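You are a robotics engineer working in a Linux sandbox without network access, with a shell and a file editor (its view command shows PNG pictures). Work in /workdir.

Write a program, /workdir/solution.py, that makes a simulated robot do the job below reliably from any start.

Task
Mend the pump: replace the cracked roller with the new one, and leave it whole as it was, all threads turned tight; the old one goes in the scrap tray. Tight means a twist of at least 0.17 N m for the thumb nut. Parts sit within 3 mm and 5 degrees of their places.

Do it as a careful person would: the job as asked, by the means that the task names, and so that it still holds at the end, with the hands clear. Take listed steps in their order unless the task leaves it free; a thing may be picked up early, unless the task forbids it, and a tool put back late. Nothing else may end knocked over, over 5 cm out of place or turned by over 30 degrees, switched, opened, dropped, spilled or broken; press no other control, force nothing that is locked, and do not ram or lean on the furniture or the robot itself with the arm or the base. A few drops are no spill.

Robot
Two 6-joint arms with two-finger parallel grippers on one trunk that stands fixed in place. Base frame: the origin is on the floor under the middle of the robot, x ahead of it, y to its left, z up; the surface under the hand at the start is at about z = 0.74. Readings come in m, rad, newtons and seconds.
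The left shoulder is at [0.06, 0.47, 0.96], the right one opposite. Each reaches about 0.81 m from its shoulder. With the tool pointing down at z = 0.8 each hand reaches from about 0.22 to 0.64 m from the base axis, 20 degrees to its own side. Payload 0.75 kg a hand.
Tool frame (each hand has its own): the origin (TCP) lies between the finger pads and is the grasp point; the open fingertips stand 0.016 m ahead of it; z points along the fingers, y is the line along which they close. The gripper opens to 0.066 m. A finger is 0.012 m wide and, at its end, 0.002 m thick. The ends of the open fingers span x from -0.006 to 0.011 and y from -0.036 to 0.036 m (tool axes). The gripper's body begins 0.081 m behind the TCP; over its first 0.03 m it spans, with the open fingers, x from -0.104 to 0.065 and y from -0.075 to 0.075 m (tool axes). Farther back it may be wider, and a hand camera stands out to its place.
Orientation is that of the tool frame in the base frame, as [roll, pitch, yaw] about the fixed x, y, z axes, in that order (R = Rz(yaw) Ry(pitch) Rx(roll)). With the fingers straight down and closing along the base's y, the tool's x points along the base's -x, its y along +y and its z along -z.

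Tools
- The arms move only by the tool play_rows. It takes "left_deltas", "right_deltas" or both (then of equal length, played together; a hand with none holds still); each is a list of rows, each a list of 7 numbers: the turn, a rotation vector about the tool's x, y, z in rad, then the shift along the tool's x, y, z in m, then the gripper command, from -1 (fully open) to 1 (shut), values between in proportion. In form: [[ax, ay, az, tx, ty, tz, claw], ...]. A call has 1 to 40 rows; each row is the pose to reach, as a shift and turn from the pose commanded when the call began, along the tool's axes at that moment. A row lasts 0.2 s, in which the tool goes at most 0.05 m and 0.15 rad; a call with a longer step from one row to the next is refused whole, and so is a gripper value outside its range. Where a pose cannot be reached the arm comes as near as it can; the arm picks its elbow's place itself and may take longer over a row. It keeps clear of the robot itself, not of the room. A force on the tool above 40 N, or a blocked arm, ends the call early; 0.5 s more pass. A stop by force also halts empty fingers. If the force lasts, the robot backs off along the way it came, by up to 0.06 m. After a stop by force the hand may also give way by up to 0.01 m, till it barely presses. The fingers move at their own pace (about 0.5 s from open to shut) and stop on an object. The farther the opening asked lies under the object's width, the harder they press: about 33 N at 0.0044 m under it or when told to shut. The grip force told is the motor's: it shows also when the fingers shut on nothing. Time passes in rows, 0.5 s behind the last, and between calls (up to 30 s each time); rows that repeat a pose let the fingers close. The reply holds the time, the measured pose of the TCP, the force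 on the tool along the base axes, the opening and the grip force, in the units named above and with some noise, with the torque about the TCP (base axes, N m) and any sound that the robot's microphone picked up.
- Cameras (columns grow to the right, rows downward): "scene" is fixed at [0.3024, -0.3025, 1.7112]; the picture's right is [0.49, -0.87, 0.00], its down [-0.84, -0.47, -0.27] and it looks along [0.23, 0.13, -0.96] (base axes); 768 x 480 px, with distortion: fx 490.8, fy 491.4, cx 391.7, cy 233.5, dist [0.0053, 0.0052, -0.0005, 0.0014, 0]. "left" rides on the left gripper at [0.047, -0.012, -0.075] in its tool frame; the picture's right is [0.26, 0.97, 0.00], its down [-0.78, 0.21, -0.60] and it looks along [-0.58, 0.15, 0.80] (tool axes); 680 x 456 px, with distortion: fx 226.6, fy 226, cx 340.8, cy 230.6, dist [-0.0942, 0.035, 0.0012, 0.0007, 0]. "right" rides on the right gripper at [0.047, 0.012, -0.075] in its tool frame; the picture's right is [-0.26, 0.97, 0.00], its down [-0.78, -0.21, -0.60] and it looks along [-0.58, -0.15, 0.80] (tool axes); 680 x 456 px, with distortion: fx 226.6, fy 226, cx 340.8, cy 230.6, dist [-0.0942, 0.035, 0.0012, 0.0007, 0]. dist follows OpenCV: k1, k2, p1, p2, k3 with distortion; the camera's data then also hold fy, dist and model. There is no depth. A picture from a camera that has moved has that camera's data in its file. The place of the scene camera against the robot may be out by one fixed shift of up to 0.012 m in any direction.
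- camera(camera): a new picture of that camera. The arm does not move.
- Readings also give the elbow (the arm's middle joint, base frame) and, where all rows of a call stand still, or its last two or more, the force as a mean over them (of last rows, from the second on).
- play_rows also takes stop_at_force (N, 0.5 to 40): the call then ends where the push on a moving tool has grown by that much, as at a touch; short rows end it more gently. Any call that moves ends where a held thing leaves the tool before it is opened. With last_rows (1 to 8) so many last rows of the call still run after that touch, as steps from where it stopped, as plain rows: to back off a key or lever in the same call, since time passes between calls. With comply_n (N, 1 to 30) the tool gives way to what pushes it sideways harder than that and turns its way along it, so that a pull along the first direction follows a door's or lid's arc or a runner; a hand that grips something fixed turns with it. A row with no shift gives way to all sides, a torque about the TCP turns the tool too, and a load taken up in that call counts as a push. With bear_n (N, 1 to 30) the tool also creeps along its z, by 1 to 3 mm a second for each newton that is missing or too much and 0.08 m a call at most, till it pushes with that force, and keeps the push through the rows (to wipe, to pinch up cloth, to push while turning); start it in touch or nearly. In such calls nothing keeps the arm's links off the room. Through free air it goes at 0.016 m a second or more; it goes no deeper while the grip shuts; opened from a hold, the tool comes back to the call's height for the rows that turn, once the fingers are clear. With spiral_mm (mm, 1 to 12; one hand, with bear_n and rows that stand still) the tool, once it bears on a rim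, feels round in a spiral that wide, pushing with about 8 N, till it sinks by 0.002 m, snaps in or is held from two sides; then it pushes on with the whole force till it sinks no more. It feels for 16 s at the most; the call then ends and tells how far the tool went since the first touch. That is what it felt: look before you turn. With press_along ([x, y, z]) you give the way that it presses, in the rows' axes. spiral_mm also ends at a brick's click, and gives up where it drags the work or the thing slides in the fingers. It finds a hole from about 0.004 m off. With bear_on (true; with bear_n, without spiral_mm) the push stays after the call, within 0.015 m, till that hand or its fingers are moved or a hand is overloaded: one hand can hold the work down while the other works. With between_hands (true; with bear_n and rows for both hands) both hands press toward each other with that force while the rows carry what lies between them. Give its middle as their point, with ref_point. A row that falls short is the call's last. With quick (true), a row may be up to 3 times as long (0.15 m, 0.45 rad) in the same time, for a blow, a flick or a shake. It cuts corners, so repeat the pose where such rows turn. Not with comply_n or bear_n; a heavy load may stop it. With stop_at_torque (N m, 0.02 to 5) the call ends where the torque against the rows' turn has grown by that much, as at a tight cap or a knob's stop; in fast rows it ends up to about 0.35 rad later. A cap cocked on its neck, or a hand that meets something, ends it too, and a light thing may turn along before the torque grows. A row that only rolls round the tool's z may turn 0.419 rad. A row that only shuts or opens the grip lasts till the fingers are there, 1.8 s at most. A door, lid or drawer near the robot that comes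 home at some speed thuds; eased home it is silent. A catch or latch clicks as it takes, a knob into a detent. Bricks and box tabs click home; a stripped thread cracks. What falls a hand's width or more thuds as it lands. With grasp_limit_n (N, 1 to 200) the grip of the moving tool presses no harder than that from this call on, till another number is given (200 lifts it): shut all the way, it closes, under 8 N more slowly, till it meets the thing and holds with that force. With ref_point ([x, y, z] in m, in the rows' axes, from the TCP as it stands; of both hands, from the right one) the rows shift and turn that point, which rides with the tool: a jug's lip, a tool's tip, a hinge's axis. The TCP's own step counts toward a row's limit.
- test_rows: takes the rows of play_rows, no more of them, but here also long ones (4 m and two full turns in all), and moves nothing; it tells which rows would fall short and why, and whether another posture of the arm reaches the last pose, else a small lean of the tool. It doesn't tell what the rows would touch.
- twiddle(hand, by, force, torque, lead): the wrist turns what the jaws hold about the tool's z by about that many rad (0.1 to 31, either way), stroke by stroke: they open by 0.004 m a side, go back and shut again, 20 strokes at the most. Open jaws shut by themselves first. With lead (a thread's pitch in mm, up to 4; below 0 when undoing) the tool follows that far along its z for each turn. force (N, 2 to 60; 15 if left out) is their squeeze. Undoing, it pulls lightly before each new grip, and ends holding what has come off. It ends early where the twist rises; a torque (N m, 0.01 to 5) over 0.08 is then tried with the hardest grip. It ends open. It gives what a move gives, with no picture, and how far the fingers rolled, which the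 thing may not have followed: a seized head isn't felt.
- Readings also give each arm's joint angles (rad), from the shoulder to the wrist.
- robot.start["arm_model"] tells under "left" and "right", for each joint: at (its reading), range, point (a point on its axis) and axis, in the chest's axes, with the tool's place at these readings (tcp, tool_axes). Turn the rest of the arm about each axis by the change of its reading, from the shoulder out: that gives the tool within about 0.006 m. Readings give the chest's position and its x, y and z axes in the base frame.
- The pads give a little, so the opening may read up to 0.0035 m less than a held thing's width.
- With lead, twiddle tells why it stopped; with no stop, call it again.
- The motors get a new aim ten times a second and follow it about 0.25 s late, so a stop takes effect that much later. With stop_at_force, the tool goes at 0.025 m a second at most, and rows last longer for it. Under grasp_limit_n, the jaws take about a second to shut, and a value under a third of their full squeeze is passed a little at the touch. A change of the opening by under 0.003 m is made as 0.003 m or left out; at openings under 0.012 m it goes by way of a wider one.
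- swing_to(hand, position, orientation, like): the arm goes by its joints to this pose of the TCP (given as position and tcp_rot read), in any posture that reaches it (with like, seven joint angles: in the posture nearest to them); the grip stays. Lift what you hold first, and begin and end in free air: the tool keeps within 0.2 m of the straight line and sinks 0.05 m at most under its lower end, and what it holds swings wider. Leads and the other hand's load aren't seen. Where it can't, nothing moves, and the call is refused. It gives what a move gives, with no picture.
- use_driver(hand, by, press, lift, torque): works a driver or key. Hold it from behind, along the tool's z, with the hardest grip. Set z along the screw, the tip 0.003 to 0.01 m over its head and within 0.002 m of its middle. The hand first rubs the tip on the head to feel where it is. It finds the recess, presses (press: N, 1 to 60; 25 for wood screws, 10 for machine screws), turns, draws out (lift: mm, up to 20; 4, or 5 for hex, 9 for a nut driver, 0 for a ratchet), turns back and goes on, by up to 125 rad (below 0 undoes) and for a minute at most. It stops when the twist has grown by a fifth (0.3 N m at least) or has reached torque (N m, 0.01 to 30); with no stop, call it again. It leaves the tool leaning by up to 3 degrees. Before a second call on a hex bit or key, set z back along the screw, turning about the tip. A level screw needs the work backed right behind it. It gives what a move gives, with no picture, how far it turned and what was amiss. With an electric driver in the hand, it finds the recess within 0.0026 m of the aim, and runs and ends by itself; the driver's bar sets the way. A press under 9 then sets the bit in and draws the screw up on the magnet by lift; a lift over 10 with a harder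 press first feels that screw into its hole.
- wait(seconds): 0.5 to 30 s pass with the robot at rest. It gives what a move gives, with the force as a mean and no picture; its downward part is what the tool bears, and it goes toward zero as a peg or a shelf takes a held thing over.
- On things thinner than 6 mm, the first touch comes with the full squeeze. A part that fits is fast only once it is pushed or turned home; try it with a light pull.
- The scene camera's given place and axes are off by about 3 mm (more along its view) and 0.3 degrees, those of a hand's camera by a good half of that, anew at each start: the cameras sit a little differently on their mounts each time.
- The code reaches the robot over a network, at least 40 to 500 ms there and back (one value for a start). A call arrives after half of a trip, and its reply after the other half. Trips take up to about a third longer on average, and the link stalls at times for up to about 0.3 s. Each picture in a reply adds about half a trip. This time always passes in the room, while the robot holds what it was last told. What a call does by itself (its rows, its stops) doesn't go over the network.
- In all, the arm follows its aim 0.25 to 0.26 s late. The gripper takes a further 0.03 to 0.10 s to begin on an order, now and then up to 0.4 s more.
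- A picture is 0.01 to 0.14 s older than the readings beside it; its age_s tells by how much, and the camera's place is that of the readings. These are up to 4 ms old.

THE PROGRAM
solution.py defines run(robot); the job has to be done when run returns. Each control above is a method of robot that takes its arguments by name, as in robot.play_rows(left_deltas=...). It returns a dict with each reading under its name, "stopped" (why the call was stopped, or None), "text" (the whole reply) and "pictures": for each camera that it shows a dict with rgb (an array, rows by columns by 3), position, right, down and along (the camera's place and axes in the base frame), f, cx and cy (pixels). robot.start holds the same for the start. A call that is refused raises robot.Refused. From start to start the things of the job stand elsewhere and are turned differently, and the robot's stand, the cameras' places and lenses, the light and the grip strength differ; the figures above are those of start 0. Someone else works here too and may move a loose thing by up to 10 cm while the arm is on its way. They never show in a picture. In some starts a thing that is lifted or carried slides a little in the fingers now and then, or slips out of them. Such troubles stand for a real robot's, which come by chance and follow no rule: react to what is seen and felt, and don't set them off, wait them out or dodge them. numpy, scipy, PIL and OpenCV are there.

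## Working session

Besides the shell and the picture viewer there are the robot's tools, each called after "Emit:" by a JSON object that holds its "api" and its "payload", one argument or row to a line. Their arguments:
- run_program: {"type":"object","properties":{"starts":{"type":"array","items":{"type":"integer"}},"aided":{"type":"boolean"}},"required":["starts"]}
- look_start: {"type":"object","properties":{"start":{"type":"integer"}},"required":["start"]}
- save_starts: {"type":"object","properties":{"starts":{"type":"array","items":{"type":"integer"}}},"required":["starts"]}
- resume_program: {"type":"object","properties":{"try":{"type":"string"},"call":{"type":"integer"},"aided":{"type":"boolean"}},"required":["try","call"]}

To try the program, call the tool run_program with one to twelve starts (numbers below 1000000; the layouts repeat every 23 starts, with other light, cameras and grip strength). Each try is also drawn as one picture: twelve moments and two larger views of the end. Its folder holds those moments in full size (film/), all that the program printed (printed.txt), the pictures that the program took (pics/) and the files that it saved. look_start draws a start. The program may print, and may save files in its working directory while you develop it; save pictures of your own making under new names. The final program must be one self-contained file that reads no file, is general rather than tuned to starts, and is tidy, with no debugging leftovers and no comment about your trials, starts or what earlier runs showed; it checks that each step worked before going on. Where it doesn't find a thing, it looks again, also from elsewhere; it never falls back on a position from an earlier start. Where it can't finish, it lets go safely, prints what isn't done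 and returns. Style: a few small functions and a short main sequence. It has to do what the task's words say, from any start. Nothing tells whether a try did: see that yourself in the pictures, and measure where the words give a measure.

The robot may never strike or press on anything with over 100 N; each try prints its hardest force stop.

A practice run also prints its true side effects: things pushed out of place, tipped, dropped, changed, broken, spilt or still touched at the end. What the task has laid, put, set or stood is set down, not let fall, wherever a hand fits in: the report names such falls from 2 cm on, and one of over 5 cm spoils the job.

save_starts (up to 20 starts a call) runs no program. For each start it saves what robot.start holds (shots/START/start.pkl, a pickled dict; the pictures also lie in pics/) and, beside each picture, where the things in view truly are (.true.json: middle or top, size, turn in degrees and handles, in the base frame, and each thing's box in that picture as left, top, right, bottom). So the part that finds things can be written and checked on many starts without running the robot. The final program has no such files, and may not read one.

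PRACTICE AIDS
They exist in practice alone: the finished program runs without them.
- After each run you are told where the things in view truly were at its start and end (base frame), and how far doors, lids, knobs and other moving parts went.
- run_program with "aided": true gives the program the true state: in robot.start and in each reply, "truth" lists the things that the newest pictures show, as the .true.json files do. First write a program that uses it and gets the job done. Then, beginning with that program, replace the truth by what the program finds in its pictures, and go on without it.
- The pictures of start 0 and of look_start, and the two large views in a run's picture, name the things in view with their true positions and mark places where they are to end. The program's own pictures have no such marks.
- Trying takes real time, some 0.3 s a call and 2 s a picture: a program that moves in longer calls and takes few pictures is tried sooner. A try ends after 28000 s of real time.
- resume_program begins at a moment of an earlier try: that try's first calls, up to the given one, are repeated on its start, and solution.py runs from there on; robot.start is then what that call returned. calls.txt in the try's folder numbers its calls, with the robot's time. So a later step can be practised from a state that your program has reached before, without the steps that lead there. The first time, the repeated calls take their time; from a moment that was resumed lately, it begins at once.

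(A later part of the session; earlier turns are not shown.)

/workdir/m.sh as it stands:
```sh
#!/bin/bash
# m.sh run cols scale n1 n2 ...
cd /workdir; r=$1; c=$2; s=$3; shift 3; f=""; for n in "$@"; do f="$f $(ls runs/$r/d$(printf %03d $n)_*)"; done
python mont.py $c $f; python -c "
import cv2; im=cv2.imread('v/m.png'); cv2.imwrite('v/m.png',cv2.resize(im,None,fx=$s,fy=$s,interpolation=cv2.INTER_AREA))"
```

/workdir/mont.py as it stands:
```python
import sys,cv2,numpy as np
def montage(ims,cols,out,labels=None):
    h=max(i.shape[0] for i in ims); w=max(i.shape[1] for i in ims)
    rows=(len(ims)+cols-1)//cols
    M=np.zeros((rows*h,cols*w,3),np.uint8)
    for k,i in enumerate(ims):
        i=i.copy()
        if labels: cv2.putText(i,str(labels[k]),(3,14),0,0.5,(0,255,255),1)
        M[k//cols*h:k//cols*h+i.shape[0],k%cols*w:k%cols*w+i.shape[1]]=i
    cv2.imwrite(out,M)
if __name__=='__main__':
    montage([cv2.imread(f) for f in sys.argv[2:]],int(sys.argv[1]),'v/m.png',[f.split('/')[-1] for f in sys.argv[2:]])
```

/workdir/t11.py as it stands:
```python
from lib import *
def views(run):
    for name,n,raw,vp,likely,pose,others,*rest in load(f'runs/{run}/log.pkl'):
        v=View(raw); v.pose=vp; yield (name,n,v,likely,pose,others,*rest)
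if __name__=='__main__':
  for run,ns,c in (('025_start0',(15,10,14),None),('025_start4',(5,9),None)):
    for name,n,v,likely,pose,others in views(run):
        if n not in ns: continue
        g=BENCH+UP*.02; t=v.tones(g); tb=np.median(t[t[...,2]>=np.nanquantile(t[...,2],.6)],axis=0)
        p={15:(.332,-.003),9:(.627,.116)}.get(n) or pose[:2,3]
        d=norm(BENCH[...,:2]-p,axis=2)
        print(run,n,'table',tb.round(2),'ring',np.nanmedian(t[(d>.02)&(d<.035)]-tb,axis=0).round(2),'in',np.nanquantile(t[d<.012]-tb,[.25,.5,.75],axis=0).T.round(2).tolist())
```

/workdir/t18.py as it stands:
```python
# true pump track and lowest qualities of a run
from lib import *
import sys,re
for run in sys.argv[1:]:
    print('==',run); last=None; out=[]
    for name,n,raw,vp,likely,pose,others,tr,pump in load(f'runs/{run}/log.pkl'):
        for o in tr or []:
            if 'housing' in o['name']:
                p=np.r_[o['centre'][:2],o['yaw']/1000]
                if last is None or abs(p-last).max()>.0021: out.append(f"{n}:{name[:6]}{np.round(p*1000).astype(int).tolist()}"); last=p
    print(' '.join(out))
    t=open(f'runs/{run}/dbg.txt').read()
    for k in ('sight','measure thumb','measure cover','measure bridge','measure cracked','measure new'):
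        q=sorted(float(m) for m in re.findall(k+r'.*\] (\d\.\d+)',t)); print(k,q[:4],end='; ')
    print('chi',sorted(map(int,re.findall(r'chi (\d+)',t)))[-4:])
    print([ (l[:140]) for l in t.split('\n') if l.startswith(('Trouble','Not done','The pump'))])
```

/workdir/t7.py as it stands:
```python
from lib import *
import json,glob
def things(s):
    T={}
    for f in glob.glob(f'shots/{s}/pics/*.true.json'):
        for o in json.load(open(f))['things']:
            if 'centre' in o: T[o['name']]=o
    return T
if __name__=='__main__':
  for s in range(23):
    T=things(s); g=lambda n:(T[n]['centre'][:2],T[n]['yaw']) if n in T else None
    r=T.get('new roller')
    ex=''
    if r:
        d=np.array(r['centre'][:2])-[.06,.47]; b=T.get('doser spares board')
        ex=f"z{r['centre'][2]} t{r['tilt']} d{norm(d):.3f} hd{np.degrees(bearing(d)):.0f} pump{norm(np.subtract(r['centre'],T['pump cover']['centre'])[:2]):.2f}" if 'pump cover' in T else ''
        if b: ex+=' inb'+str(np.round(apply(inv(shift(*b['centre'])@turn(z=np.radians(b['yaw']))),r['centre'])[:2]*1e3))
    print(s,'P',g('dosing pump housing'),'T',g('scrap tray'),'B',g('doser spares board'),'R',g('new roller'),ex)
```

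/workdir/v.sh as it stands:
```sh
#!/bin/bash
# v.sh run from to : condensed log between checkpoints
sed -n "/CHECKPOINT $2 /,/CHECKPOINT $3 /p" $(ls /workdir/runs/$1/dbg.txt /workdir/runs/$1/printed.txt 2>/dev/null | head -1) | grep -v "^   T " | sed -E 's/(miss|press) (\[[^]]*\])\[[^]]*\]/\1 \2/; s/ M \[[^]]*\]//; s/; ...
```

```bash
cd /workdir && ./v.sh 037_start242 8 9 | head -150
```

```text
== CHECKPOINT 8 call 268 t 656.3
 find new roller 3 0.95 [327.7 -3.1 739.3][0. -0. 30.3]
 measure new roller [0.7 -0.2 -0.7][0.1 -0.3 0. ] 0.76 [1.4 -0. -25.2] [0.1 1.2 0.5] [-0.4 -0.6 1.1]
gripped t 675.9 p [328.7 -2.6 756.3] op 0.0206 F [0.8 0.8 0.7] gf 33.2
 measure new roller [-0. 0.1 -0.5][0.1 -0.2 -0. ] 0.76
 sight [0.3 0.1 0.1][-0.1 -0.1 0. ] 0.97 chi 0
 measure new roller [-0.2 -0.4 0.6][0.1 -0.1 -0.1] 0.76 [-0.1 1. -0.9] [-0. -0.2 -2.1]
 press [0. -0.2 -44.1] [-16.9 -13.8 -3.9]
 press [-0.4 -0.3 -33.4] [-2.9 -3.7 -0.9]
 press [-0.1 -0.2 -22.8] [-15. -11.7 -2.3]
 press [0.1 0.2 -13.9] [-3.6 -1.8 1.2]
 press [-0.2 0.4 -4. ] [-9.6 -7.6 3.3]
 press [-0.2 0.4 -3.9] [-11. -9.2 2.9]
 press [-0.3 0.4 -3.8] [-8.8 -7.8 9.7]
 sight [0. 0.1 0.1][-0.1 0. -0. ] 0.98 chi 0
 measure new roller [0. -0.5 0.7][-0.1 -0.1 -0.1] 0.71 [-4.2 -2.1 -16.9] [0. -1.6 -9.1] [-1.9 -1.2 -4.7] [-0.6 -0.9 -3.7] [-0.6 0.4 -1.7] [-1. -0.4 -2. ]
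 press [-0.7 -0.9 -43.9] [5.2 3.9 -1.7]
 press [-2.7 -2.6 -39.2] [8.9 6.6 1.4]
 press [-2.4 -2.3 -39.3] [2.4 1.8 3.6]
 sight [-0. 0.1 0.2][-0.1 0. -0.1] 0.98 chi 0
 measure new roller [0.1 0.1 -0.4][-0.1 -0.1 -0. ] 0.77 [0.5 -0.2 -0.2] [-0.3 0.6 -0.4] [-0.9 -0.4 -0.4] [-0.9 -0.4 -0.4] [-0.2 -1.1 -0.5] [-0.5 -0. -0.5]
 press [-0.6 0.6 -42.5] [9.7 8.3 -0.7]
 press [-0.3 -0.3 -31.3] [4.1 2.8 -1.1]
 press [-0.5 0.1 -20.2] [10.1 9.4 0.2]
 press [0.4 0.1 -6.3] [-10.5 -7.9 -5.2]
 press [-0.2 0.1 -4.4] [-17.7 -13.5 1. ]
 press [-0.1 0.1 -4.3] [-2.5 -2.9 6.2]
 press [-0.4 0. -4.1] [-10.9 -10.4 8. ]
 sight [-0.1 0.2 0. ][-0. 0. 0.1] 0.97 chi 0
 measure new roller [-0.7 -0.9 2.2][-0.2 -0.2 -0.1] 0.74 [0.3 0.9 1.8] [-2.6 -2. -2.5] [0.9 -0.8 1.8] [0.5 -0.2 1.8] [-0. -0.5 1.7]
 press [-0.5 -1.1 -40.3] [7.3 6.6 0.2]
 press [0.6 -0.1 -26.8] [5.5 4.2 -2.6]
 press [-0.2 -0. -23.2] [3.1 1.4 7.4]
 press [-0.1 0.4 -17.2] [-5.1 -4.6 2.4]
 press [0.9 0.7 -6.5] [-7.1 -6. -1.2]
 press [0.3 0.8 -6.4] [-2.1 -2.9 7.1]
 sight [-0.1 -0.1 -0.8][-0.1 -0. -0.1] 0.98 chi 2
 measure new roller [0.3 0.2 -1.3][0.1 -0.1 -0.1] 0.79 [-1.5 -2.1 -1.9] [0.2 -0.6 -0.1] [0.4 -0.4 -0.1] [0.5 0.2 -0.4] [0.1 0.5 -0.5]
 press [1.1 0.7 -42.5] [-12.7 -9.2 -4.8]
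 press [-0.5 -0.2 -32.6] [-10.6 -7.3 -3.8]
 press [-0.5 -0.4 -22.8] [-6.4 -3.5 -2.2]
 press [-0.3 0.4 -14.4] [-17.6 -12.8 -4. ]
 press [-0.2 0.2 -4.9] [-7. -7. -1.]
 press [-0.2 0.4 -3.9] [11.9 8.8 6.7]
 press [-0.2 0.3 -3.9] [-16.7 -13. 1.4]
 sight [-0. 0. 0.4][0. 0. -0.] 0.96 chi 0
 measure new roller [-0. -0.2 0.3][-0.1 -0.1 0. ] 0.76 [0.2 -1.3 -2.7] [-0.1 0.7 0.4] [-0.3 -0.1 -0. ]
 press [-1.3 0.5 -42. ] [-9.2 -6.1 -4.7]
 press [-0.4 -0.5 -32.3] [2.6 2.8 0.2]
 press [-0.3 -0.2 -22.6] [13.3 10.9 2.7]
 press [0. 0.6 -11.1] [12.1 8.3 0.9]
 press [-0. 0.3 -4.6] [-19.4 -14.1 -3.4]
 press [-0.3 0.3 -4.3] [-5.7 -5. 4.6]
 press [-0.3 0.2 -4.2] [-2.1 -0.4 10.6]
 press [-0.4 0.1 -4.2] [-25.4 -20.9 8.4]
 sight [0. -0.2 0.2][-0. 0. 0.] 0.99 chi 0
 measure new roller [0. 0. -0.2][-0.3 -0. -0. ] 0.74 [-2.4 -1.6 -2.4] [-0.1 0.1 -2.3]
 press [0.2 -1.1 -44.3] [19. 14.5 2.2]
 press [0.4 0.6 -29.2] [-10.5 -9.3 -7. ]
 press [-0.3 0.3 -15.9] [-1.5 -1.1 -2.9]
 press [-0.1 0.5 -4.4] [11.3 7.5 0.4]
 press [-0.2 0.5 -4.4] [-25.4 -20.6 -1.8]
 press [-0.4 0.6 -4.2] [2.2 1.2 9. ]
 press [-0.6 0.5 -4.1] [5.5 3.7 17.1]
 press [-1.5 -0.6 -2.9] [-7.6 -7.8 14.6]
 press [-1.7 -0.7 -2.9] [-5.5 -5.7 16.4]
 sight [-0. -0.1 -0.2][0. -0. -0.1] 0.97 chi 0
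 measure new roller [-1.7 -2.6 2.7][-0.4 0. 0.1] 0.76 [-0.2 -0.8 1.6] [0.9 0.9 3.3] [-1.3 -0.1 -6.6] [-0.5 -0.6 -2.5] [-0.2 -0.7 0.4] [-0.3 -0.5 0.5]
 press [0.3 0.5 -41.5] [19.3 15.9 1.9]
 press [-0.8 -0.5 -31.1] [1.8 1.8 -0.3]
 press [-0.7 0.1 -21.2] [5.4 4.1 0.2]
 press [0.1 0.5 -8.4] [-12.7 -9.7 -5.1]
 press [-0.2 0.2 -4.2] [-15.5 -11.7 0.4]
 press [-0.4 0.3 -4. ] [-3.5 -3.7 4.5]
 press [-0.5 0.3 -3.9] [4.4 2.6 11.4]
Trouble: the new roller does not go onto its seat.
trouble t 899.3 p [524.4 -117.2 873. ] op 0.0205 F [13.5 10.3 2.1] gf 33.2 ['stops so far: 7, the hardest at 40 N']
 measure new roller [-0.4 -0.1 0.7][-0.3 -0.2 -0. ] 0.78
down t 916.2 p [385.9 -328.1 753.6] op 0.0206 F [-5.2 -3.5 13.6] gf 33.5 ['stops so far: 7, the hardest at 40 N']
[0.8 -0.6 0.9][-0.4 -0.2 -0.2]
 measure new roller [-0.2 0.6 -0.4][0.1 -0.3 0.1] 0.75
 find pump 3 0.95 [528.1 -106.2 741.1][-0.1 -0. 65.3]
PUMP [528.1 -106.2 740. ][0. 0. 65.3]
 find new roller 1 0.92 [380.2 -329.4 740. ][0. -0. -0.5]
 measure new roller [0.4 -0.8 0.4][-0.1 -0.2 -0.1] 0.76 [-2.5 -1.9 -24.7] [2.8 -0.4 0.9] [0.1 -0.5 0.7]
gripped t 946.0 p [380.8 -330. 758.5] op 0.0206 F [5.6 1.5 -0.2] gf 33.0 ['stops so far: 7, the hardest at 40 N']
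 measure new roller [0.6 0.1 -0.5][-0.1 0.3 0. ] 0.67
 sight [0.1 0.4 0.2][0. 0. 0.1] 0.97 chi 0
 measure new roller [-0.4 -0.5 0.6][-0.1 0.1 -0.1] 0.65 [1.2 0.6 0.5] [-0.7 -1. 0.5] [0.1 0.9 0.9] [0.5 -0.5 0.7] [0.5 -0.5 0.7]
 press [0.5 -0.4 -41.3] [3.5 3.8 1.5]
 press [-0.1 0.1 -31.5] [-0.8 0.3 2.7]
 press [-0.4 0. -21.6] [5. 3.6 3.2]
 press [-0.2 -0.2 -12.1] [8.6 7.1 4.6]
 press [-0.4 0.2 -3.8] [-10. -7.3 1.3]
 press [-0.4 0.1 -3.5] [-16.5 -13.3 5.1]
 press [-0.5 0.1 -3.5] [-6.7 -4.6 12.2]
 press [-0.9 -0.1 -3.6] [-29.1 -22.3 11.7]
 sight [0. -0.3 -0.2][-0. 0. -0.] 0.98 chi 0
 measure new roller [-0. -0.7 0.5][-0.2 -0.1 -0.1] 0.75 [-1.1 -0.2 -6.7] [-1.1 -1.7 -9. ] [-0.5 -0.5 -5.6] [-1.8 -0.6 -5. ] [0. -0.7 -1. ]
 press [0.4 -1.1 -43. ] [0. -0.3 -1.6]
 press [-1.1 -0.9 -35.7] [-4.7 -3.3 0.5]
 press [0.3 0.5 -21.4] [-10.8 -8.2 -4.9]
 press [-0.4 0.6 -12. ] [-17.1 -14.6 -4. ]
 press [-0.3 0.6 -4.3] [-11.2 -10.8 3.1]
 press [-0.4 0.7 -4.2] [-1.5 -2.4 7.1]
 press [-0.4 0.6 -4.2] [-10. -8.6 9.1]
 press [-0.6 0.6 -4.1] [-20.3 -16.5 13.9]
 sight [0. -0. 0.2][0. -0. 0.] 0.97 chi 0
 measure new roller [-0.9 -1.2 1.7][-0.2 -0.1 -0.1] 0.76 [-0.5 -0.2 -2. ] [-0.3 -0.2 -2.4]
 press [-0.4 0.5 -44.3] [-8. -5.3 -3.7]
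 press [-0.6 -0.6 -31.9] [-6.5 -4.7 -2.5]
 press [-0.3 0.6 -16.2] [9.9 7.9 -0.3]
 press [-0.3 0.5 -6.1] [7.5 5.2 4. ]
 press [-0.5 0.6 -4.3] [-8.4 -7.3 7.4]
 press [-0.5 0.6 -4.3] [-17. -14.3 3.4]
 press [-0.6 0.5 -4.1] [-6.2 -4.7 11.1]
 press [-0.7 0.5 -4.2] [-30.2 -23.6 10.3]
 sight [-0.3 0.1 -0.1][-0. 0. -0.] 0.97 chi 0
 measure new roller [-0.7 -1.2 1.8][-0.3 -0.2 -0. ] 0.78 [-1.7 -1.2 -2.1] [-0.4 0.4 -1.7] [-0.2 0.2 -1.7]
 press [-0.7 -0.4 -43.7] [7.9 5.8 -0.7]
 press [-0.3 -0.7 -35.4] [-0.4 -1.7 0.6]
 press [0.3 0.3 -19.7] [-2.8 -3.2 -2. ]
 press [0.8 0.5 -5.6] [-12.4 -8.4 -4.2]
 press [0.2 0.7 -4.5] [-9.9 -7.9 0.8]
 press [-0.1 0.7 -4.2] [-0.5 -1.8 8.2]
 press [-0.3 0.7 -4.2] [-15.3 -13.4 10.5]
 press [-0.3 0.6 -4.1] [-6.9 -6.3 16. ]
 sight [0. 0.1 -0. ][0. -0. -0.] 0.96 chi 0
 measure new roller [-0.4 -0.8 1. ][0. -0.1 0. ] 0.84 [-0.3 0.1 -0.3]
 press [0.7 0.2 -42.3] [-6. -5.8 -2.7]
 press [-0.4 -0.1 -27.8] [-6.9 -5.9 -3.4]
 press [0. -0. -13.7] [10.6 8.4 -0.4]
 press [-0. 0.3 -3.6] [1.4 -0.2 0.6]
 press [-0.6 0.4 -3.4] [0.5 0.3 7.3]
 press [-0.7 0.3 -3.3] [3.1 0.9 11. ]
 sight [-0.2 -0.4 0.1][-0. 0. -0.] 0.98 chi 0
 measure new roller [-0.1 -0.2 0.4][-0.1 -0.2 -0. ] 0.8 [1.1 -0.7 4.6] [-1.8 -0.2 -1.2] [-1. -0.6 -1.4] [-1.2 -0.7 -1.5] [-0.8 -0.5 -1.4] [-0.6 -1. -1.9]
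 press [-1.6 -0.5 -43.8] [5.7 4.3 -1.3]
 press [-0.8 -0.7 -36.6] [-19. -14.9 -3. ]
 press [-1.2 -1. -35.5] [-13. -9.8 4.3]
 press [-0.2 -0.6 -24.3] [-20.2 -14.9 -4.9]
 press [-0.8 -0.3 -23.7] [10.4 9. 12.3]
 press [-0.4 0.2 -12.3] [-26.5 -19.3 -2.7]
 press [-0.3 0. -3.7] [-22.9 -18.4 2.3]
 press [-0.5 -0. -3.4] [10.8 7.5 13.8]
 press [-0.6 -0.1 -3.3] [-15.9 -12.3 13.5]
 sight [0.3 0.2 0. ][0. -0.1 -0. ] 0.97 chi 0
 measure new roller [-0.6 -0.9 1. ][0. -0. 0.1] 0.75 [-1.7 0.1 -0. ] [-0.5 -1. 0.6] [0.4 -0.6 0.7] [0.5 -0.6 0.7] [-0.4 -0.1 0.8]
 press [-0.1 -1.3 -41.2] [0.6 0.2 -1.9]
```

```bash
cd /workdir && grep -n "Trouble\|CHECKPOINT" runs/037_start242/dbg.txt | cut -c1-160; echo; grep -n "Trouble\|CHECKPOINT" runs/037_start238/dbg.txt | cut -c1-160; python t18.py runs/037* 2>&1 | cut -c1-260
```

```text
6:== CHECKPOINT 1 call 10 t 15.9
22:== CHECKPOINT 2 call 35 t 80.8
181:== CHECKPOINT 3 call 161 t 394.8
244:== CHECKPOINT 4 call 216 t 529.2
249:Trouble: the cover does not come free.
263:== CHECKPOINT 5 call 240 t 587.8
273:== CHECKPOINT 6 call 252 t 618.3
276:== CHECKPOINT 7 call 254 t 626.0
287:== CHECKPOINT 8 call 268 t 656.3
400:Trouble: the new roller does not go onto its seat.
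525:== CHECKPOINT 9 call 512 t 1168.1
561:== CHECKPOINT 10 call 547 t 1243.5
588:== CHECKPOINT 11 call 574 t 1302.2
591:Trouble: the thumb nut is not where it should be.
626:== CHECKPOINT 12 call 616 t 1396.8
855:== CHECKPOINT 13 call 787 t 1773.7
883:== CHECKPOINT 14 call 819 t 1845.9
940:== CHECKPOINT 15 call 865 t 1955.6
943:== CHECKPOINT 16 call 869 t 1963.7

6:== CHECKPOINT 1 call 10 t 16.1
37:== CHECKPOINT 2 call 54 t 133.2
98:== CHECKPOINT 3 call 109 t 261.8
231:== CHECKPOINT 4 call 219 t 536.0
243:== CHECKPOINT 5 call 233 t 569.9
253:== CHECKPOINT 6 call 245 t 599.7
256:== CHECKPOINT 7 call 247 t 606.2
269:== CHECKPOINT 8 call 263 t 641.0
292:== CHECKPOINT 9 call 286 t 691.6
318:== CHECKPOINT 10 call 312 t 746.6
337:== CHECKPOINT 11 call 331 t 791.1
362:== CHECKPOINT 12 call 356 t 843.1
428:== CHECKPOINT 13 call 409 t 957.9
453:== CHECKPOINT 14 call 434 t 1010.2
465:Trouble: something is in the fingers' way.
612:== CHECKPOINT 15 call 564 t 1317.1
615:== CHECKPOINT 16 call 569 t 1328.5
== runs/037_start230
Traceback (most recent call last):
  File "/workdir/t18.py", line 6, in <module>
    for name,n,raw,vp,likely,pose,others,tr,pump in load(f'runs/{run}/log.pkl'):
                                                    ~~~~^^^^^^^^^^^^^^^^^^^^^^^
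  File "/workdir/lib.py", line 1080, in load
    u=_U(open(path,'rb')); u.robot=robot; return u.load()
         ~~~~^^^^^^^^^^^
FileNotFoundError: [Errno 2] No such file or directory: 'runs/runs/037_start230/log.pkl'
```

```bash
cd /workdir && ./v.sh 037_start242 8 9 | tail -22; for r in runs/035* runs/036* runs/037*; do b=$(basename $r); echo "$b $(./v.sh $b 8 9 | grep -c press) $(./v.sh $b 8 9 | grep press | tail -3 | tr '\n' ' ') | $(./v.sh $b 8 9 | grep gripped | tail -1 | cut -c1-60)"; done
```

```text
 press [-0.4 0.2 -12.3] [-26.5 -19.3 -2.7]
 press [-0.3 0. -3.7] [-22.9 -18.4 2.3]
 press [-0.5 -0. -3.4] [10.8 7.5 13.8]
 press [-0.6 -0.1 -3.3] [-15.9 -12.3 13.5]
 sight [0.3 0.2 0. ][0. -0.1 -0. ] 0.97 chi 0
 measure new roller [-0.6 -0.9 1. ][0. -0. 0.1] 0.75 [-1.7 0.1 -0. ] [-0.5 -1. 0.6] [0.4 -0.6 0.7] [0.5 -0.6 0.7] [-0.4 -0.1 0.8]
 press [-0.1 -1.3 -41.2] [0.6 0.2 -1.9]
 press [-0.9 -0.9 -35.5] [-6.8 -5.8 3.5]
 press [-2.1 -1.5 -35.3] [-17.3 -13.1 3.1]
 sight [-0.8 -0.4 -0.2][-0. 0.2 -0. ] 0.97 chi 1
 measure new roller [-0.6 -1.2 -0.4][-6.2 3.1 0.3] 0.76 [-2.1 -2.5 -2.2] [2. 1.7 0.8] [-1.2 0.2 0.2] [-0.7 -0.8 0.1] [-0.6 -0.8 0.1] [0.1 0.3 0.5]
 press [0.8 1.4 -41.5] [-3.7 -1.5 -3. ]
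 press [-0.1 -0.1 -29.4] [2.4 2.1 -0.9]
 press [0.1 -0.3 -15.5] [-4.9 -3.6 -2.8]
 press [0.4 -0.1 -5. ] [-14.3 -10.9 -3. ]
 press [-0.1 0.4 0.5] [-0.3 0.5 1.1]
 press [-0.1 0.2 0.5] [1. 1.2 3.2]
 sight [0.5 0.7 0. ][0.2 0.1 0.1] 0.98 chi 2
 measure new roller [-0. -0. 0.1][-0.2 0. 0.1] 0.66
 sight [-0. -0.5 0.1][-0.1 -0.1 -0. ] 0.98 chi 0
 measure new roller [0.1 -0.2 0.7][0. -0.1 -0.2] 0.79
== CHECKPOINT 9 call 512 t 1168.1
035_start118 6  press [0.3 -0.4 -10.7] [12.4 -11.2 1.1]  press [-0.2 -0. -0.5] [-14.4 12.2 -4. ]  press [-0.1 0. -1.1] [-17.3 16.2 -2. ]  | gripped t 523.3 p [616.5 246.3 756.4] op 0.0205 F [2.8 -0.3 
035_start134 7  press [0. 0.5 -3.6] [-12. 23.3 -0.1]  press [-0.3 0.6 0.3] [-8.5 15.2 2.4]  press [-0.6 0.7 0.2] [1.5 -1.7 6.7]  | gripped t 390.1 p [578.3 213.6 765.1] op 0.0204 F [-2.8 2.1 
036_start122 7  press [0.8 -0.1 -1.2] [0.3 1.3 2.2]  press [0. 0.1 -0.2] [3.6 -1.3 6.3]  press [0. 0.2 -0.2] [-10.7 9.6 2.4]  | gripped t 686.4 p [548.8 379.8 756. ] op 0.0204 F [1.5 -0.7 
036_start129 5  press [0.2 0.3 -13.3] [9.3 10.4 0.2]  press [0.6 -0.2 -0.6] [-0.1 0.3 -0.4]  press [0.4 -0.1 -0.5] [-8.8 -8.4 2.8]  | gripped t 546.3 p [298.5 13.9 755.5] op 0.0207 F [-2.6 -4.7 
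036_start130 35  press [-0.3 1. -3.7] [-14.9 17.3 5.2]  press [-0.3 1.1 -1.4] [-15.8 16.8 7.8]  press [-0.4 1.1 -0.9] [-7.6 8.1 11.2]  | gripped t 419.6 p [562.9 283.4 757.2] op 0.0209 F [-5.9 1.4 
036_start133 7  press [0.3 0.2 -4.7] [-9.9 -8.4 2.3]  press [0.5 0.5 -0.6] [-12.5 -10.7 0.1]  press [0.4 0.4 -0.6] [-12.3 -11.7 -0.3]  | gripped t 411.3 p [288.3 31.6 755.2] op 0.0209 F [5.6 11.3 0
036_start136 10  press [-0.3 -0.4 -2.8] [-3.1 -3.8 11.7]  press [-0.5 -0.6 1.3] [6.8 6. 15. ]  press [-0.6 -0.8 1.3] [-0.4 -1. 15.2]  | gripped t 584.5 p [307.7 14.1 756.6] op 0.0206 F [9.5 18.8 1
036_start137 31  press [-0.2 -0.5 -2.7] [8.7 6.2 4.4]  press [-0.4 -0.4 0.2] [-11.3 -7.6 -0.6]  press [-0.3 -0.2 0.2] [-18.3 -11.3 -2.1]  | gripped t 593.2 p [429.9 -270.4 755.4] op 0.0205 F [-1.2 -0.
037_start230 6  press [0.8 0. -8.6] [-17.8 -12.3 -2.3]  press [0.3 -0.4 -0.7] [-13. -8.9 4.7]  press [0.3 -0.4 -0.7] [2.9 3.4 5.8]  | gripped t 530.2 p [334.4 1.4 755.4] op 0.0204 F [7.4 12.4 0.
037_start231 6  press [0.4 -0.1 -1.4] [7.3 -8.6 0.5]  press [0.3 0.2 0.9] [8.5 -9.9 3.8]  press [0.1 0.3 1. ] [3.2 -4.1 3.9]  | gripped t 544.4 p [595.8 356.8 758.9] op 0.0208 F [-4. 0.9 1
037_start232 0  | 
037_start234 18  press [-0.3 -0.6 -1.2] [-11.4 -6. -0.6]  press [-0.2 -0.3 -0.1] [-3.6 -1.3 0.6]  press [-0.1 -0.4 -0.3] [-9.8 -6.8 -2.2]  | gripped t 565.7 p [317.9 5.8 757.3] op 0.0205 F [-1.8 -3.9 0
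037_start235 23  press [0. -0.2 -9.1] [-9.7 -9.2 -3.4]  press [-0.7 0.2 0.1] [7.2 9.3 1.6]  press [-0.5 0.2 -0.1] [1.5 3. 0.9]  | gripped t 603.1 p [290.5 17.6 755.2] op 0.0207 F [-2.4 -5.9 
037_start236 7  press [0.1 0.1 -3.3] [-16.9 -15.4 1.6]  press [0.1 0.1 -0.9] [-17. -15. -1.8]  press [0.1 -0. -0.7] [-3. -2.7 3. ]  | gripped t 544.9 p [289.5 14.3 757.9] op 0.0207 F [3.2 6.9 2.
037_start238 6  press [1.1 0.9 -5.9] [-5.3 -4.2 -1.9]  press [0.3 0.3 0.5] [-1.4 -1.2 4. ]  press [0.3 0.1 0.6] [7. 5.2 5.2]  | gripped t 658.4 p [289.3 18.8 757.1] op 0.0208 F [6.6 15.8 3
037_start239 0  | 
037_start240 8  press [-0. 0.5 -2.4] [-6.1 5.8 -0.1]  press [-0. 0.3 -0.9] [-0.8 0.3 3. ]  press [0.1 0.2 -1. ] [-9.6 10.4 0.2]  | gripped t 476.6 p [547.4 262.7 765. ] op 0.0206 F [-4.1 1.8 
037_start241 6  press [0.4 0.2 -1.3] [-3.7 -2.9 -1.4]  press [0. 0.4 0. ] [5.2 5.7 5.3]  press [-0.2 0.3 0.1] [15.4 14.5 6.1]  | gripped t 641.5 p [330.3 -0.4 756.4] op 0.0205 F [-8.2 -15.7
037_start242 110  press [0.4 -0.1 -5. ] [-14.3 -10.9 -3. ]  press [-0.1 0.4 0.5] [-0.3 0.5 1.1]  press [-0.1 0.2 0.5] [1. 1.2 3.2]  | gripped t 946.0 p [380.8 -330. 758.5] op 0.0206 F [5.6 1.5 -
037_start243 7  press [0.1 -0.3 -4.7] [-4.3 -2.8 -0.9]  press [0.2 -0.7 0.9] [-3.3 -2.3 1. ]  press [-0. -0.8 0.5] [-21.6 -18.7 -3.6]  | gripped t 506.1 p [304. 34.2 755.4] op 0.0205 F [4.4 9.9 -0.
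```

```bash
cd /workdir && ls runs/037_start242 | head -300 | tr '\n' ' '; cat t22.py; cat t21.py
```

```text
calls.txt ck_1.pkl ck_10.pkl ck_11.pkl ck_12.pkl ck_13.pkl ck_14.pkl ck_15.pkl ck_16.pkl ck_2.pkl ck_3.pkl ck_4.pkl ck_5.pkl ck_6.pkl ck_7.pkl ck_8.pkl ck_9.pkl d001_fingers.jpg d002_fingers.jpg d003_find.jpg d004_find.jpg d005_find.jpg d006_find.jpg d007_new.jpg d008_new.jpg d009_new.jpg d010_new.jpg d011_find.jpg d012_thu.jpg d013_thu.jpg d014_thu.jpg d015_thu.jpg d016_thu.jpg d017_thu.jpg d018_thu.jpg d019_thu.jpg d020_thu.jpg d021_thu.jpg d022_thu.jpg d023_thu.jpg d024_thu.jpg d025_thu.jpg d026_thu.jpg d027_thu.jpg d028_thu.jpg d029_thu.jpg d030_thu.jpg d031_thu.jpg d032_thu.jpg d033_thu.jpg d034_thu.jpg d035_thu.jpg d036_thu.jpg d037_thu.jpg d038_thu.jpg d039_thu.jpg d040_thu.jpg d041_thu.jpg d042_thu.jpg d043_thu.jpg d044_thu.jpg d045_thu.jpg d046_thu.jpg d047_thu.jpg d048_thu.jpg d049_thu.jpg d050_thu.jpg d051_thu.jpg d052_thu.jpg d053_thu.jpg d054_thu.jpg d055_thu.jpg d056_thu.jpg d057_thu.jpg d058_thu.jpg d059_thu.jpg d060_thu.jpg d061_find.jpg d062_cov.jpg d063_cov.jpg d064_cov.jpg d065_bri.jpg d066_bri.jpg d067_bri.jpg d068_cra.jpg d069_find.jpg d070_cra.jpg d071_cra.jpg d072_find.jpg d073_new.jpg d074_new.jpg d075_new.jpg d076_new.jpg d077_new.jpg d078_new.jpg d079_new.jpg d080_new.jpg d081_new.jpg d082_new.jpg d083_new.jpg d084_new.jpg d085_find.jpg d086_find.jpg d087_new.jpg d088_new.jpg d089_new.jpg d090_new.jpg d091_new.jpg d092_new.jpg d093_new.jpg d094_new.jpg d095_new.jpg d096_new.jpg d097_new.jpg d098_new.jpg d099_find.jpg d100_bri.jpg d101_bri.jpg d102_bri.jpg d103_bri.jpg d104_bri.jpg d105_bri.jpg d106_find.jpg d107_cov.jpg d108_cov.jpg d109_cov.jpg d110_cov.jpg d111_cov.jpg d112_find.jpg d113_thu.jpg d114_find.jpg d115_find.jpg d116_thu.jpg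 d117_thu.jpg d118_thu.jpg d119_thu.jpg d120_thu.jpg d121_thu.jpg d122_thu.jpg d123_thu.jpg d124_thu.jpg d125_thu.jpg d126_thu.jpg d127_thu.jpg d128_thu.jpg d129_thu.jpg d130_thu.jpg d131_thu.jpg d132_thu.jpg d133_thu.jpg d134_thu.jpg d135_thu.jpg d136_thu.jpg d137_thu.jpg d138_thu.jpg d139_thu.jpg d140_thu.jpg d141_thu.jpg d142_thu.jpg d143_thu.jpg d144_thu.jpg d145_thu.jpg d146_thu.jpg d147_thu.jpg d148_thu.jpg d149_thu.jpg d150_thu.jpg d151_thu.jpg d152_thu.jpg d153_thu.jpg d154_thu.jpg d155_thu.jpg d156_thu.jpg d157_thu.jpg d158_thu.jpg d159_thu.jpg d160_thu.jpg d161_thu.jpg d162_find.jpg d163_thu.jpg d164_thu.jpg d165_thu.jpg d166_thu.jpg d167_find.jpg d168_thu.jpg d169_thu.jpg d170_thu.jpg d171_thu.jpg d172_thu.jpg d173_thu.jpg d174_thu.jpg d175_thu.jpg d176_thu.jpg d177_thu.jpg d178_thu.jpg d179_thu.jpg d180_thu.jpg d181_thu.jpg d182_thu.jpg d183_thu.jpg d184_thu.jpg d185_thu.jpg d186_find.jpg d187_find.jpg dbg.txt film film.png log.pkl moves.pkl pics printed.txt solution.py from t7 import *
class R:
    Refused=Exception
for s in range(23):
    R.start=pickle.load(open(f'shots/{s}/start.pkl','rb')); T=things(s); job=Job(R); job.pump.pose=pump_truth(T.values())
    c=T['cracked roller']['centre']; job.old.seat=shift(np.sign(apply(inv(job.pump.pose),c)[0])*PIN_X/1000,0,.066)
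    h=job.nearest(job.pump.pose); out=f'{s} {h.side} '
    for part,play in ((job.cover,0),(job.bridge,0),(job.old,.6),(job.old,.25)):
        part.play=play; p=job.seat(part); t=p@part.grasp(h,p)
        out+=f"| {part.name[:4]} r{apart(h.shoulder,p):.3f} off{np.degrees(wrap(h.heading(p)-bearing(p[:,0]),np.pi)):.0f} lean{np.degrees(tilt(t)):.0f} side{np.degrees(t[2,1]):.0f} "
    print(out)
from t11 import *
import sys
from mont import montage
ims=[];lab=[]
for run in sys.argv[1:]:
  for name,n,v,likely,pose,others,tr,pump in views(run):
    if name in('new roller','cracked roller') and apart(pose,pump)<.03:
        k=3; im=show(v,None,'',k); c=(v.project(apply(pump,[0,0,.08]))*k).astype(int)
        im=cv2.copyMakeBorder(im,600,600,600,600,0); ims.append(im[c[1]+600-230:c[1]+600+250,c[0]+600-240:c[0]+600+240]); lab.append(f'{run} {n}')
        T=[(o['centre'],o['yaw'],o['tilt']) for o in tr or [] if o['name']==name]
        print(run,n,mm(gap(inv(pump)@pose,shift()))[:20],'lean',np.degrees((inv(pump)@pose)[:2,2]).round(1),T)
montage(ims[:8],4,'v/m.png',lab)
```

```bash
cd /workdir && python t22.py | cut -c1-220; python t21.py 037_start242 | cut -c1-200
```

```text
0 right | cove r0.578 off-28 lean6 side-3 | brid r0.578 off-28 lean5 side-2 | crac r0.563 off-29 lean1 side0 | crac r0.563 off-29 lean1 side-0 
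1 left | cove r0.563 off86 lean2 side2 | brid r0.563 off86 lean2 side2 | crac r0.565 off85 lean2 side1 | crac r0.565 off85 lean2 side2 
2 right | cove r0.580 off-23 lean6 side-2 | brid r0.580 off-23 lean5 side-2 | crac r0.565 off-24 lean2 side-0 | crac r0.565 off-24 lean2 side-0 
3 left | cove r0.586 off30 lean7 side4 | brid r0.586 off30 lean6 side3 | crac r0.601 off29 lean9 side-0 | crac r0.601 off29 lean9 side2 
4 right | cove r0.515 off-15 lean0 side0 | brid r0.515 off-15 lean0 side0 | crac r0.498 off-16 lean0 side0 | crac r0.498 off-16 lean0 side0 
5 right | cove r0.567 off10 lean3 side1 | brid r0.567 off10 lean2 side0 | crac r0.550 off10 lean0 side0 | crac r0.550 off10 lean0 side0 
6 right | cove r0.569 off4 lean3 side0 | brid r0.569 off4 lean3 side0 | crac r0.552 off4 lean0 side0 | crac r0.552 off4 lean0 side0 
7 left | cove r0.574 off-15 lean5 side-1 | brid r0.574 off-15 lean4 side-1 | crac r0.591 off-14 lean7 side-0 | crac r0.591 off-14 lean7 side-0 
8 right | cove r0.578 off-52 lean6 side-4 | brid r0.578 off-52 lean5 side-4 | crac r0.568 off-53 lean2 side-1 | crac r0.568 off-53 lean2 side-1 
9 right | cove r0.557 off-73 lean1 side-1 | brid r0.557 off-73 lean0 side0 | crac r0.552 off-75 lean0 side0 | crac r0.552 off-75 lean0 side0 
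10 left | cove r0.555 off-85 lean1 side-1 | brid r0.555 off-85 lean0 side0 | crac r0.554 off-87 lean0 side0 | crac r0.554 off-87 lean0 side0 
11 right | cove r0.582 off-17 lean6 side-2 | brid r0.582 off-17 lean6 side-2 | crac r0.566 off-18 lean2 side-0 | crac r0.566 off-18 lean2 side-0 
12 right | cove r0.596 off-25 lean10 side-4 | brid r0.596 off-25 lean9 side-4 | crac r0.581 off-26 lean5 side0 | crac r0.581 off-26 lean5 side-1 
13 right | cove r0.576 off-83 lean5 side-5 | brid r0.576 off-83 lean5 side-5 | crac r0.574 off-85 lean3 side-3 | crac r0.574 off-85 lean3 side-3 
14 right | cove r0.567 off-34 lean3 side-2 | brid r0.567 off-34 lean2 side-1 | crac r0.553 off-35 lean0 side0 | crac r0.553 off-35 lean0 side0 
15 right | cove r0.601 off-15 lean10 side-3 | brid r0.601 off-15 lean10 side-3 | crac r0.584 off-16 lean6 side-0 | crac r0.584 off-16 lean6 side-0 
16 right | cove r0.561 off-20 lean2 side-1 | brid r0.561 off-20 lean1 side-0 | crac r0.544 off-21 lean0 side0 | crac r0.544 off-21 lean0 side0 
17 right | cove r0.549 off-14 lean0 side0 | brid r0.549 off-14 lean0 side0 | crac r0.532 off-15 lean0 side0 | crac r0.532 off-15 lean0 side0 
18 right | cove r0.542 off67 lean0 side0 | brid r0.542 off67 lean0 side0 | crac r0.549 off65 lean0 side0 | crac r0.549 off65 lean0 side0 
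19 right | cove r0.540 off16 lean0 side0 | brid r0.540 off16 lean0 side0 | crac r0.523 off17 lean0 side0 | crac r0.523 off17 lean0 side0 
20 right | cove r0.582 off-35 lean6 side-4 | brid r0.582 off-35 lean6 side-3 | crac r0.568 off-36 lean2 side-0 | crac r0.568 off-36 lean2 side-1 
21 right | cove r0.569 off31 lean3 side2 | brid r0.569 off31 lean3 side1 | crac r0.554 off32 lean0 side0 | crac r0.554 off32 lean0 side0 
22 right | cove r0.589 off-32 lean8 side-4 | brid r0.589 off-32 lean7 side-4 | crac r0.575 off-33 lean3 side0 | crac r0.575 off-33 lean3 side-1 
037_start242 68 [-17.8  -0.3 110.2][ lean [-1.5  0.8] [([0.522, -0.121, 0.865], -119.0, 3)]
037_start242 75 [-15.9  -0.9 116.4][ lean [-2.9  1.4] [([0.523, -0.119, 0.87], -92.0, 3)]
037_start242 76 [-16.3  -0.9 125.7][ lean [-1.1  0.6] [([0.523, -0.119, 0.879], -92.0, 2)]
037_start242 77 [-11.7  -1.9 124.9][ lean [-1.9  1.3] [([0.526, -0.116, 0.879], -92.0, 3)]
037_start242 78 [-16.1  -0.8 126.3][ lean [-1.7  0.2] [([0.524, -0.119, 0.878], -92.0, 1)]
037_start242 79 [-16.9  -1.2 119.8][ lean [-0.4  0.6] [([0.523, -0.12, 0.873], -93.0, 2)]
037_start242 80 [-16.4  -1.4 124.5][ lean [-1.3  0.8] [([0.524, -0.119, 0.878], -92.0, 2)]
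037_start242 81 [-16.   -0.3 123. ][ lean [-1. -0.] [([0.523, -0.119, 0.877], -93.0, 1)]
037_start242 82 [-16.4  -1.2 124.5][ lean [-1.1  1. ] [([0.524, -0.119, 0.878], -93.0, 2)]
037_start242 89 [-17.6   1.2 112.5][ lean [-1.6  0.8] [([0.521, -0.12, 0.867], -93.0, 2)]
037_start242 90 [-17.   -0.5 116.2][ lean [-0.5  0.2] [([0.523, -0.12, 0.87], -94.0, 2)]
037_start242 91 [-17.5  -0.8 119.1][ lean [-0.4  0.4] [([0.523, -0.12, 0.873], -93.0, 2)]
037_start242 92 [-17.8   0.3 118.6][ lean [-0.7 -0.3] [([0.522, -0.12, 0.872], -93.0, 1)]
037_start242 93 [-18.1  -0.2 119.4][ lean [-0.2  0.2] [([0.522, -0.12, 0.873], -93.0, 2)]
037_start242 94 [-17.5  -0.1 117. ][ lean [-0.7  0.5] [([0.523, -0.12, 0.871], -94.0, 2)]
037_start242 95 [-18.3   0.1 114.9][ lean [-0.3 -0.5] [([0.522, -0.12, 0.869], -94.0, 1)]
037_start242 96 [-17.9  -0.4 113.1][ lean [6.9 0.3] [([0.523, -0.119, 0.867], -94.0, 6)]
037_start242 97 [-16.6  -0.3  65.6][ lean [ 1.1 -1.1] [([0.523, -0.119, 0.82], -94.0, 1)]
037_start242 98 [-17.3  -0.2  66.7][ lean [-0.1  0.1] [([0.523, -0.119, 0.82], -94.0, 0)]
```

```bash
cd /workdir && ./m.sh 037_start242 2 0.7 75 97 98 68; cat t11.py; cat mont.py
```

```text
from lib import *
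def views(run):
    for name,n,raw,vp,likely,pose,others,*rest in load(f'runs/{run}/log.pkl'):
        v=View(raw); v.pose=vp; yield (name,n,v,likely,pose,others,*rest)
if __name__=='__main__':
  for run,ns,c in (('025_start0',(15,10,14),None),('025_start4',(5,9),None)):
    for name,n,v,likely,pose,others in views(run):
        if n not in ns: continue
        g=BENCH+UP*.02; t=v.tones(g); tb=np.median(t[t[...,2]>=np.nanquantile(t[...,2],.6)],axis=0)
        p={15:(.332,-.003),9:(.627,.116)}.get(n) or pose[:2,3]
        d=norm(BENCH[...,:2]-p,axis=2)
        print(run,n,'table',tb.round(2),'ring',np.nanmedian(t[(d>.02)&(d<.035)]-tb,axis=0).round(2),'in',np.nanquantile(t[d<.012]-tb,[.25,.5,.75],axis=0).T.round(2).tolist())
import sys,cv2,numpy as np
def montage(ims,cols,out,labels=None):
    h=max(i.shape[0] for i in ims); w=max(i.shape[1] for i in ims)
    rows=(len(ims)+cols-1)//cols
    M=np.zeros((rows*h,cols*w,3),np.uint8)
    for k,i in enumerate(ims):
        i=i.copy()
        if labels: cv2.putText(i,str(labels[k]),(3,14),0,0.5,(0,255,255),1)
        M[k//cols*h:k//cols*h+i.shape[0],k%cols*w:k%cols*w+i.shape[1]]=i
    cv2.imwrite(out,M)
if __name__=='__main__':
    montage([cv2.imread(f) for f in sys.argv[2:]],int(sys.argv[1]),'v/m.png',[f.split('/')[-1] for f in sys.argv[2:]])
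```

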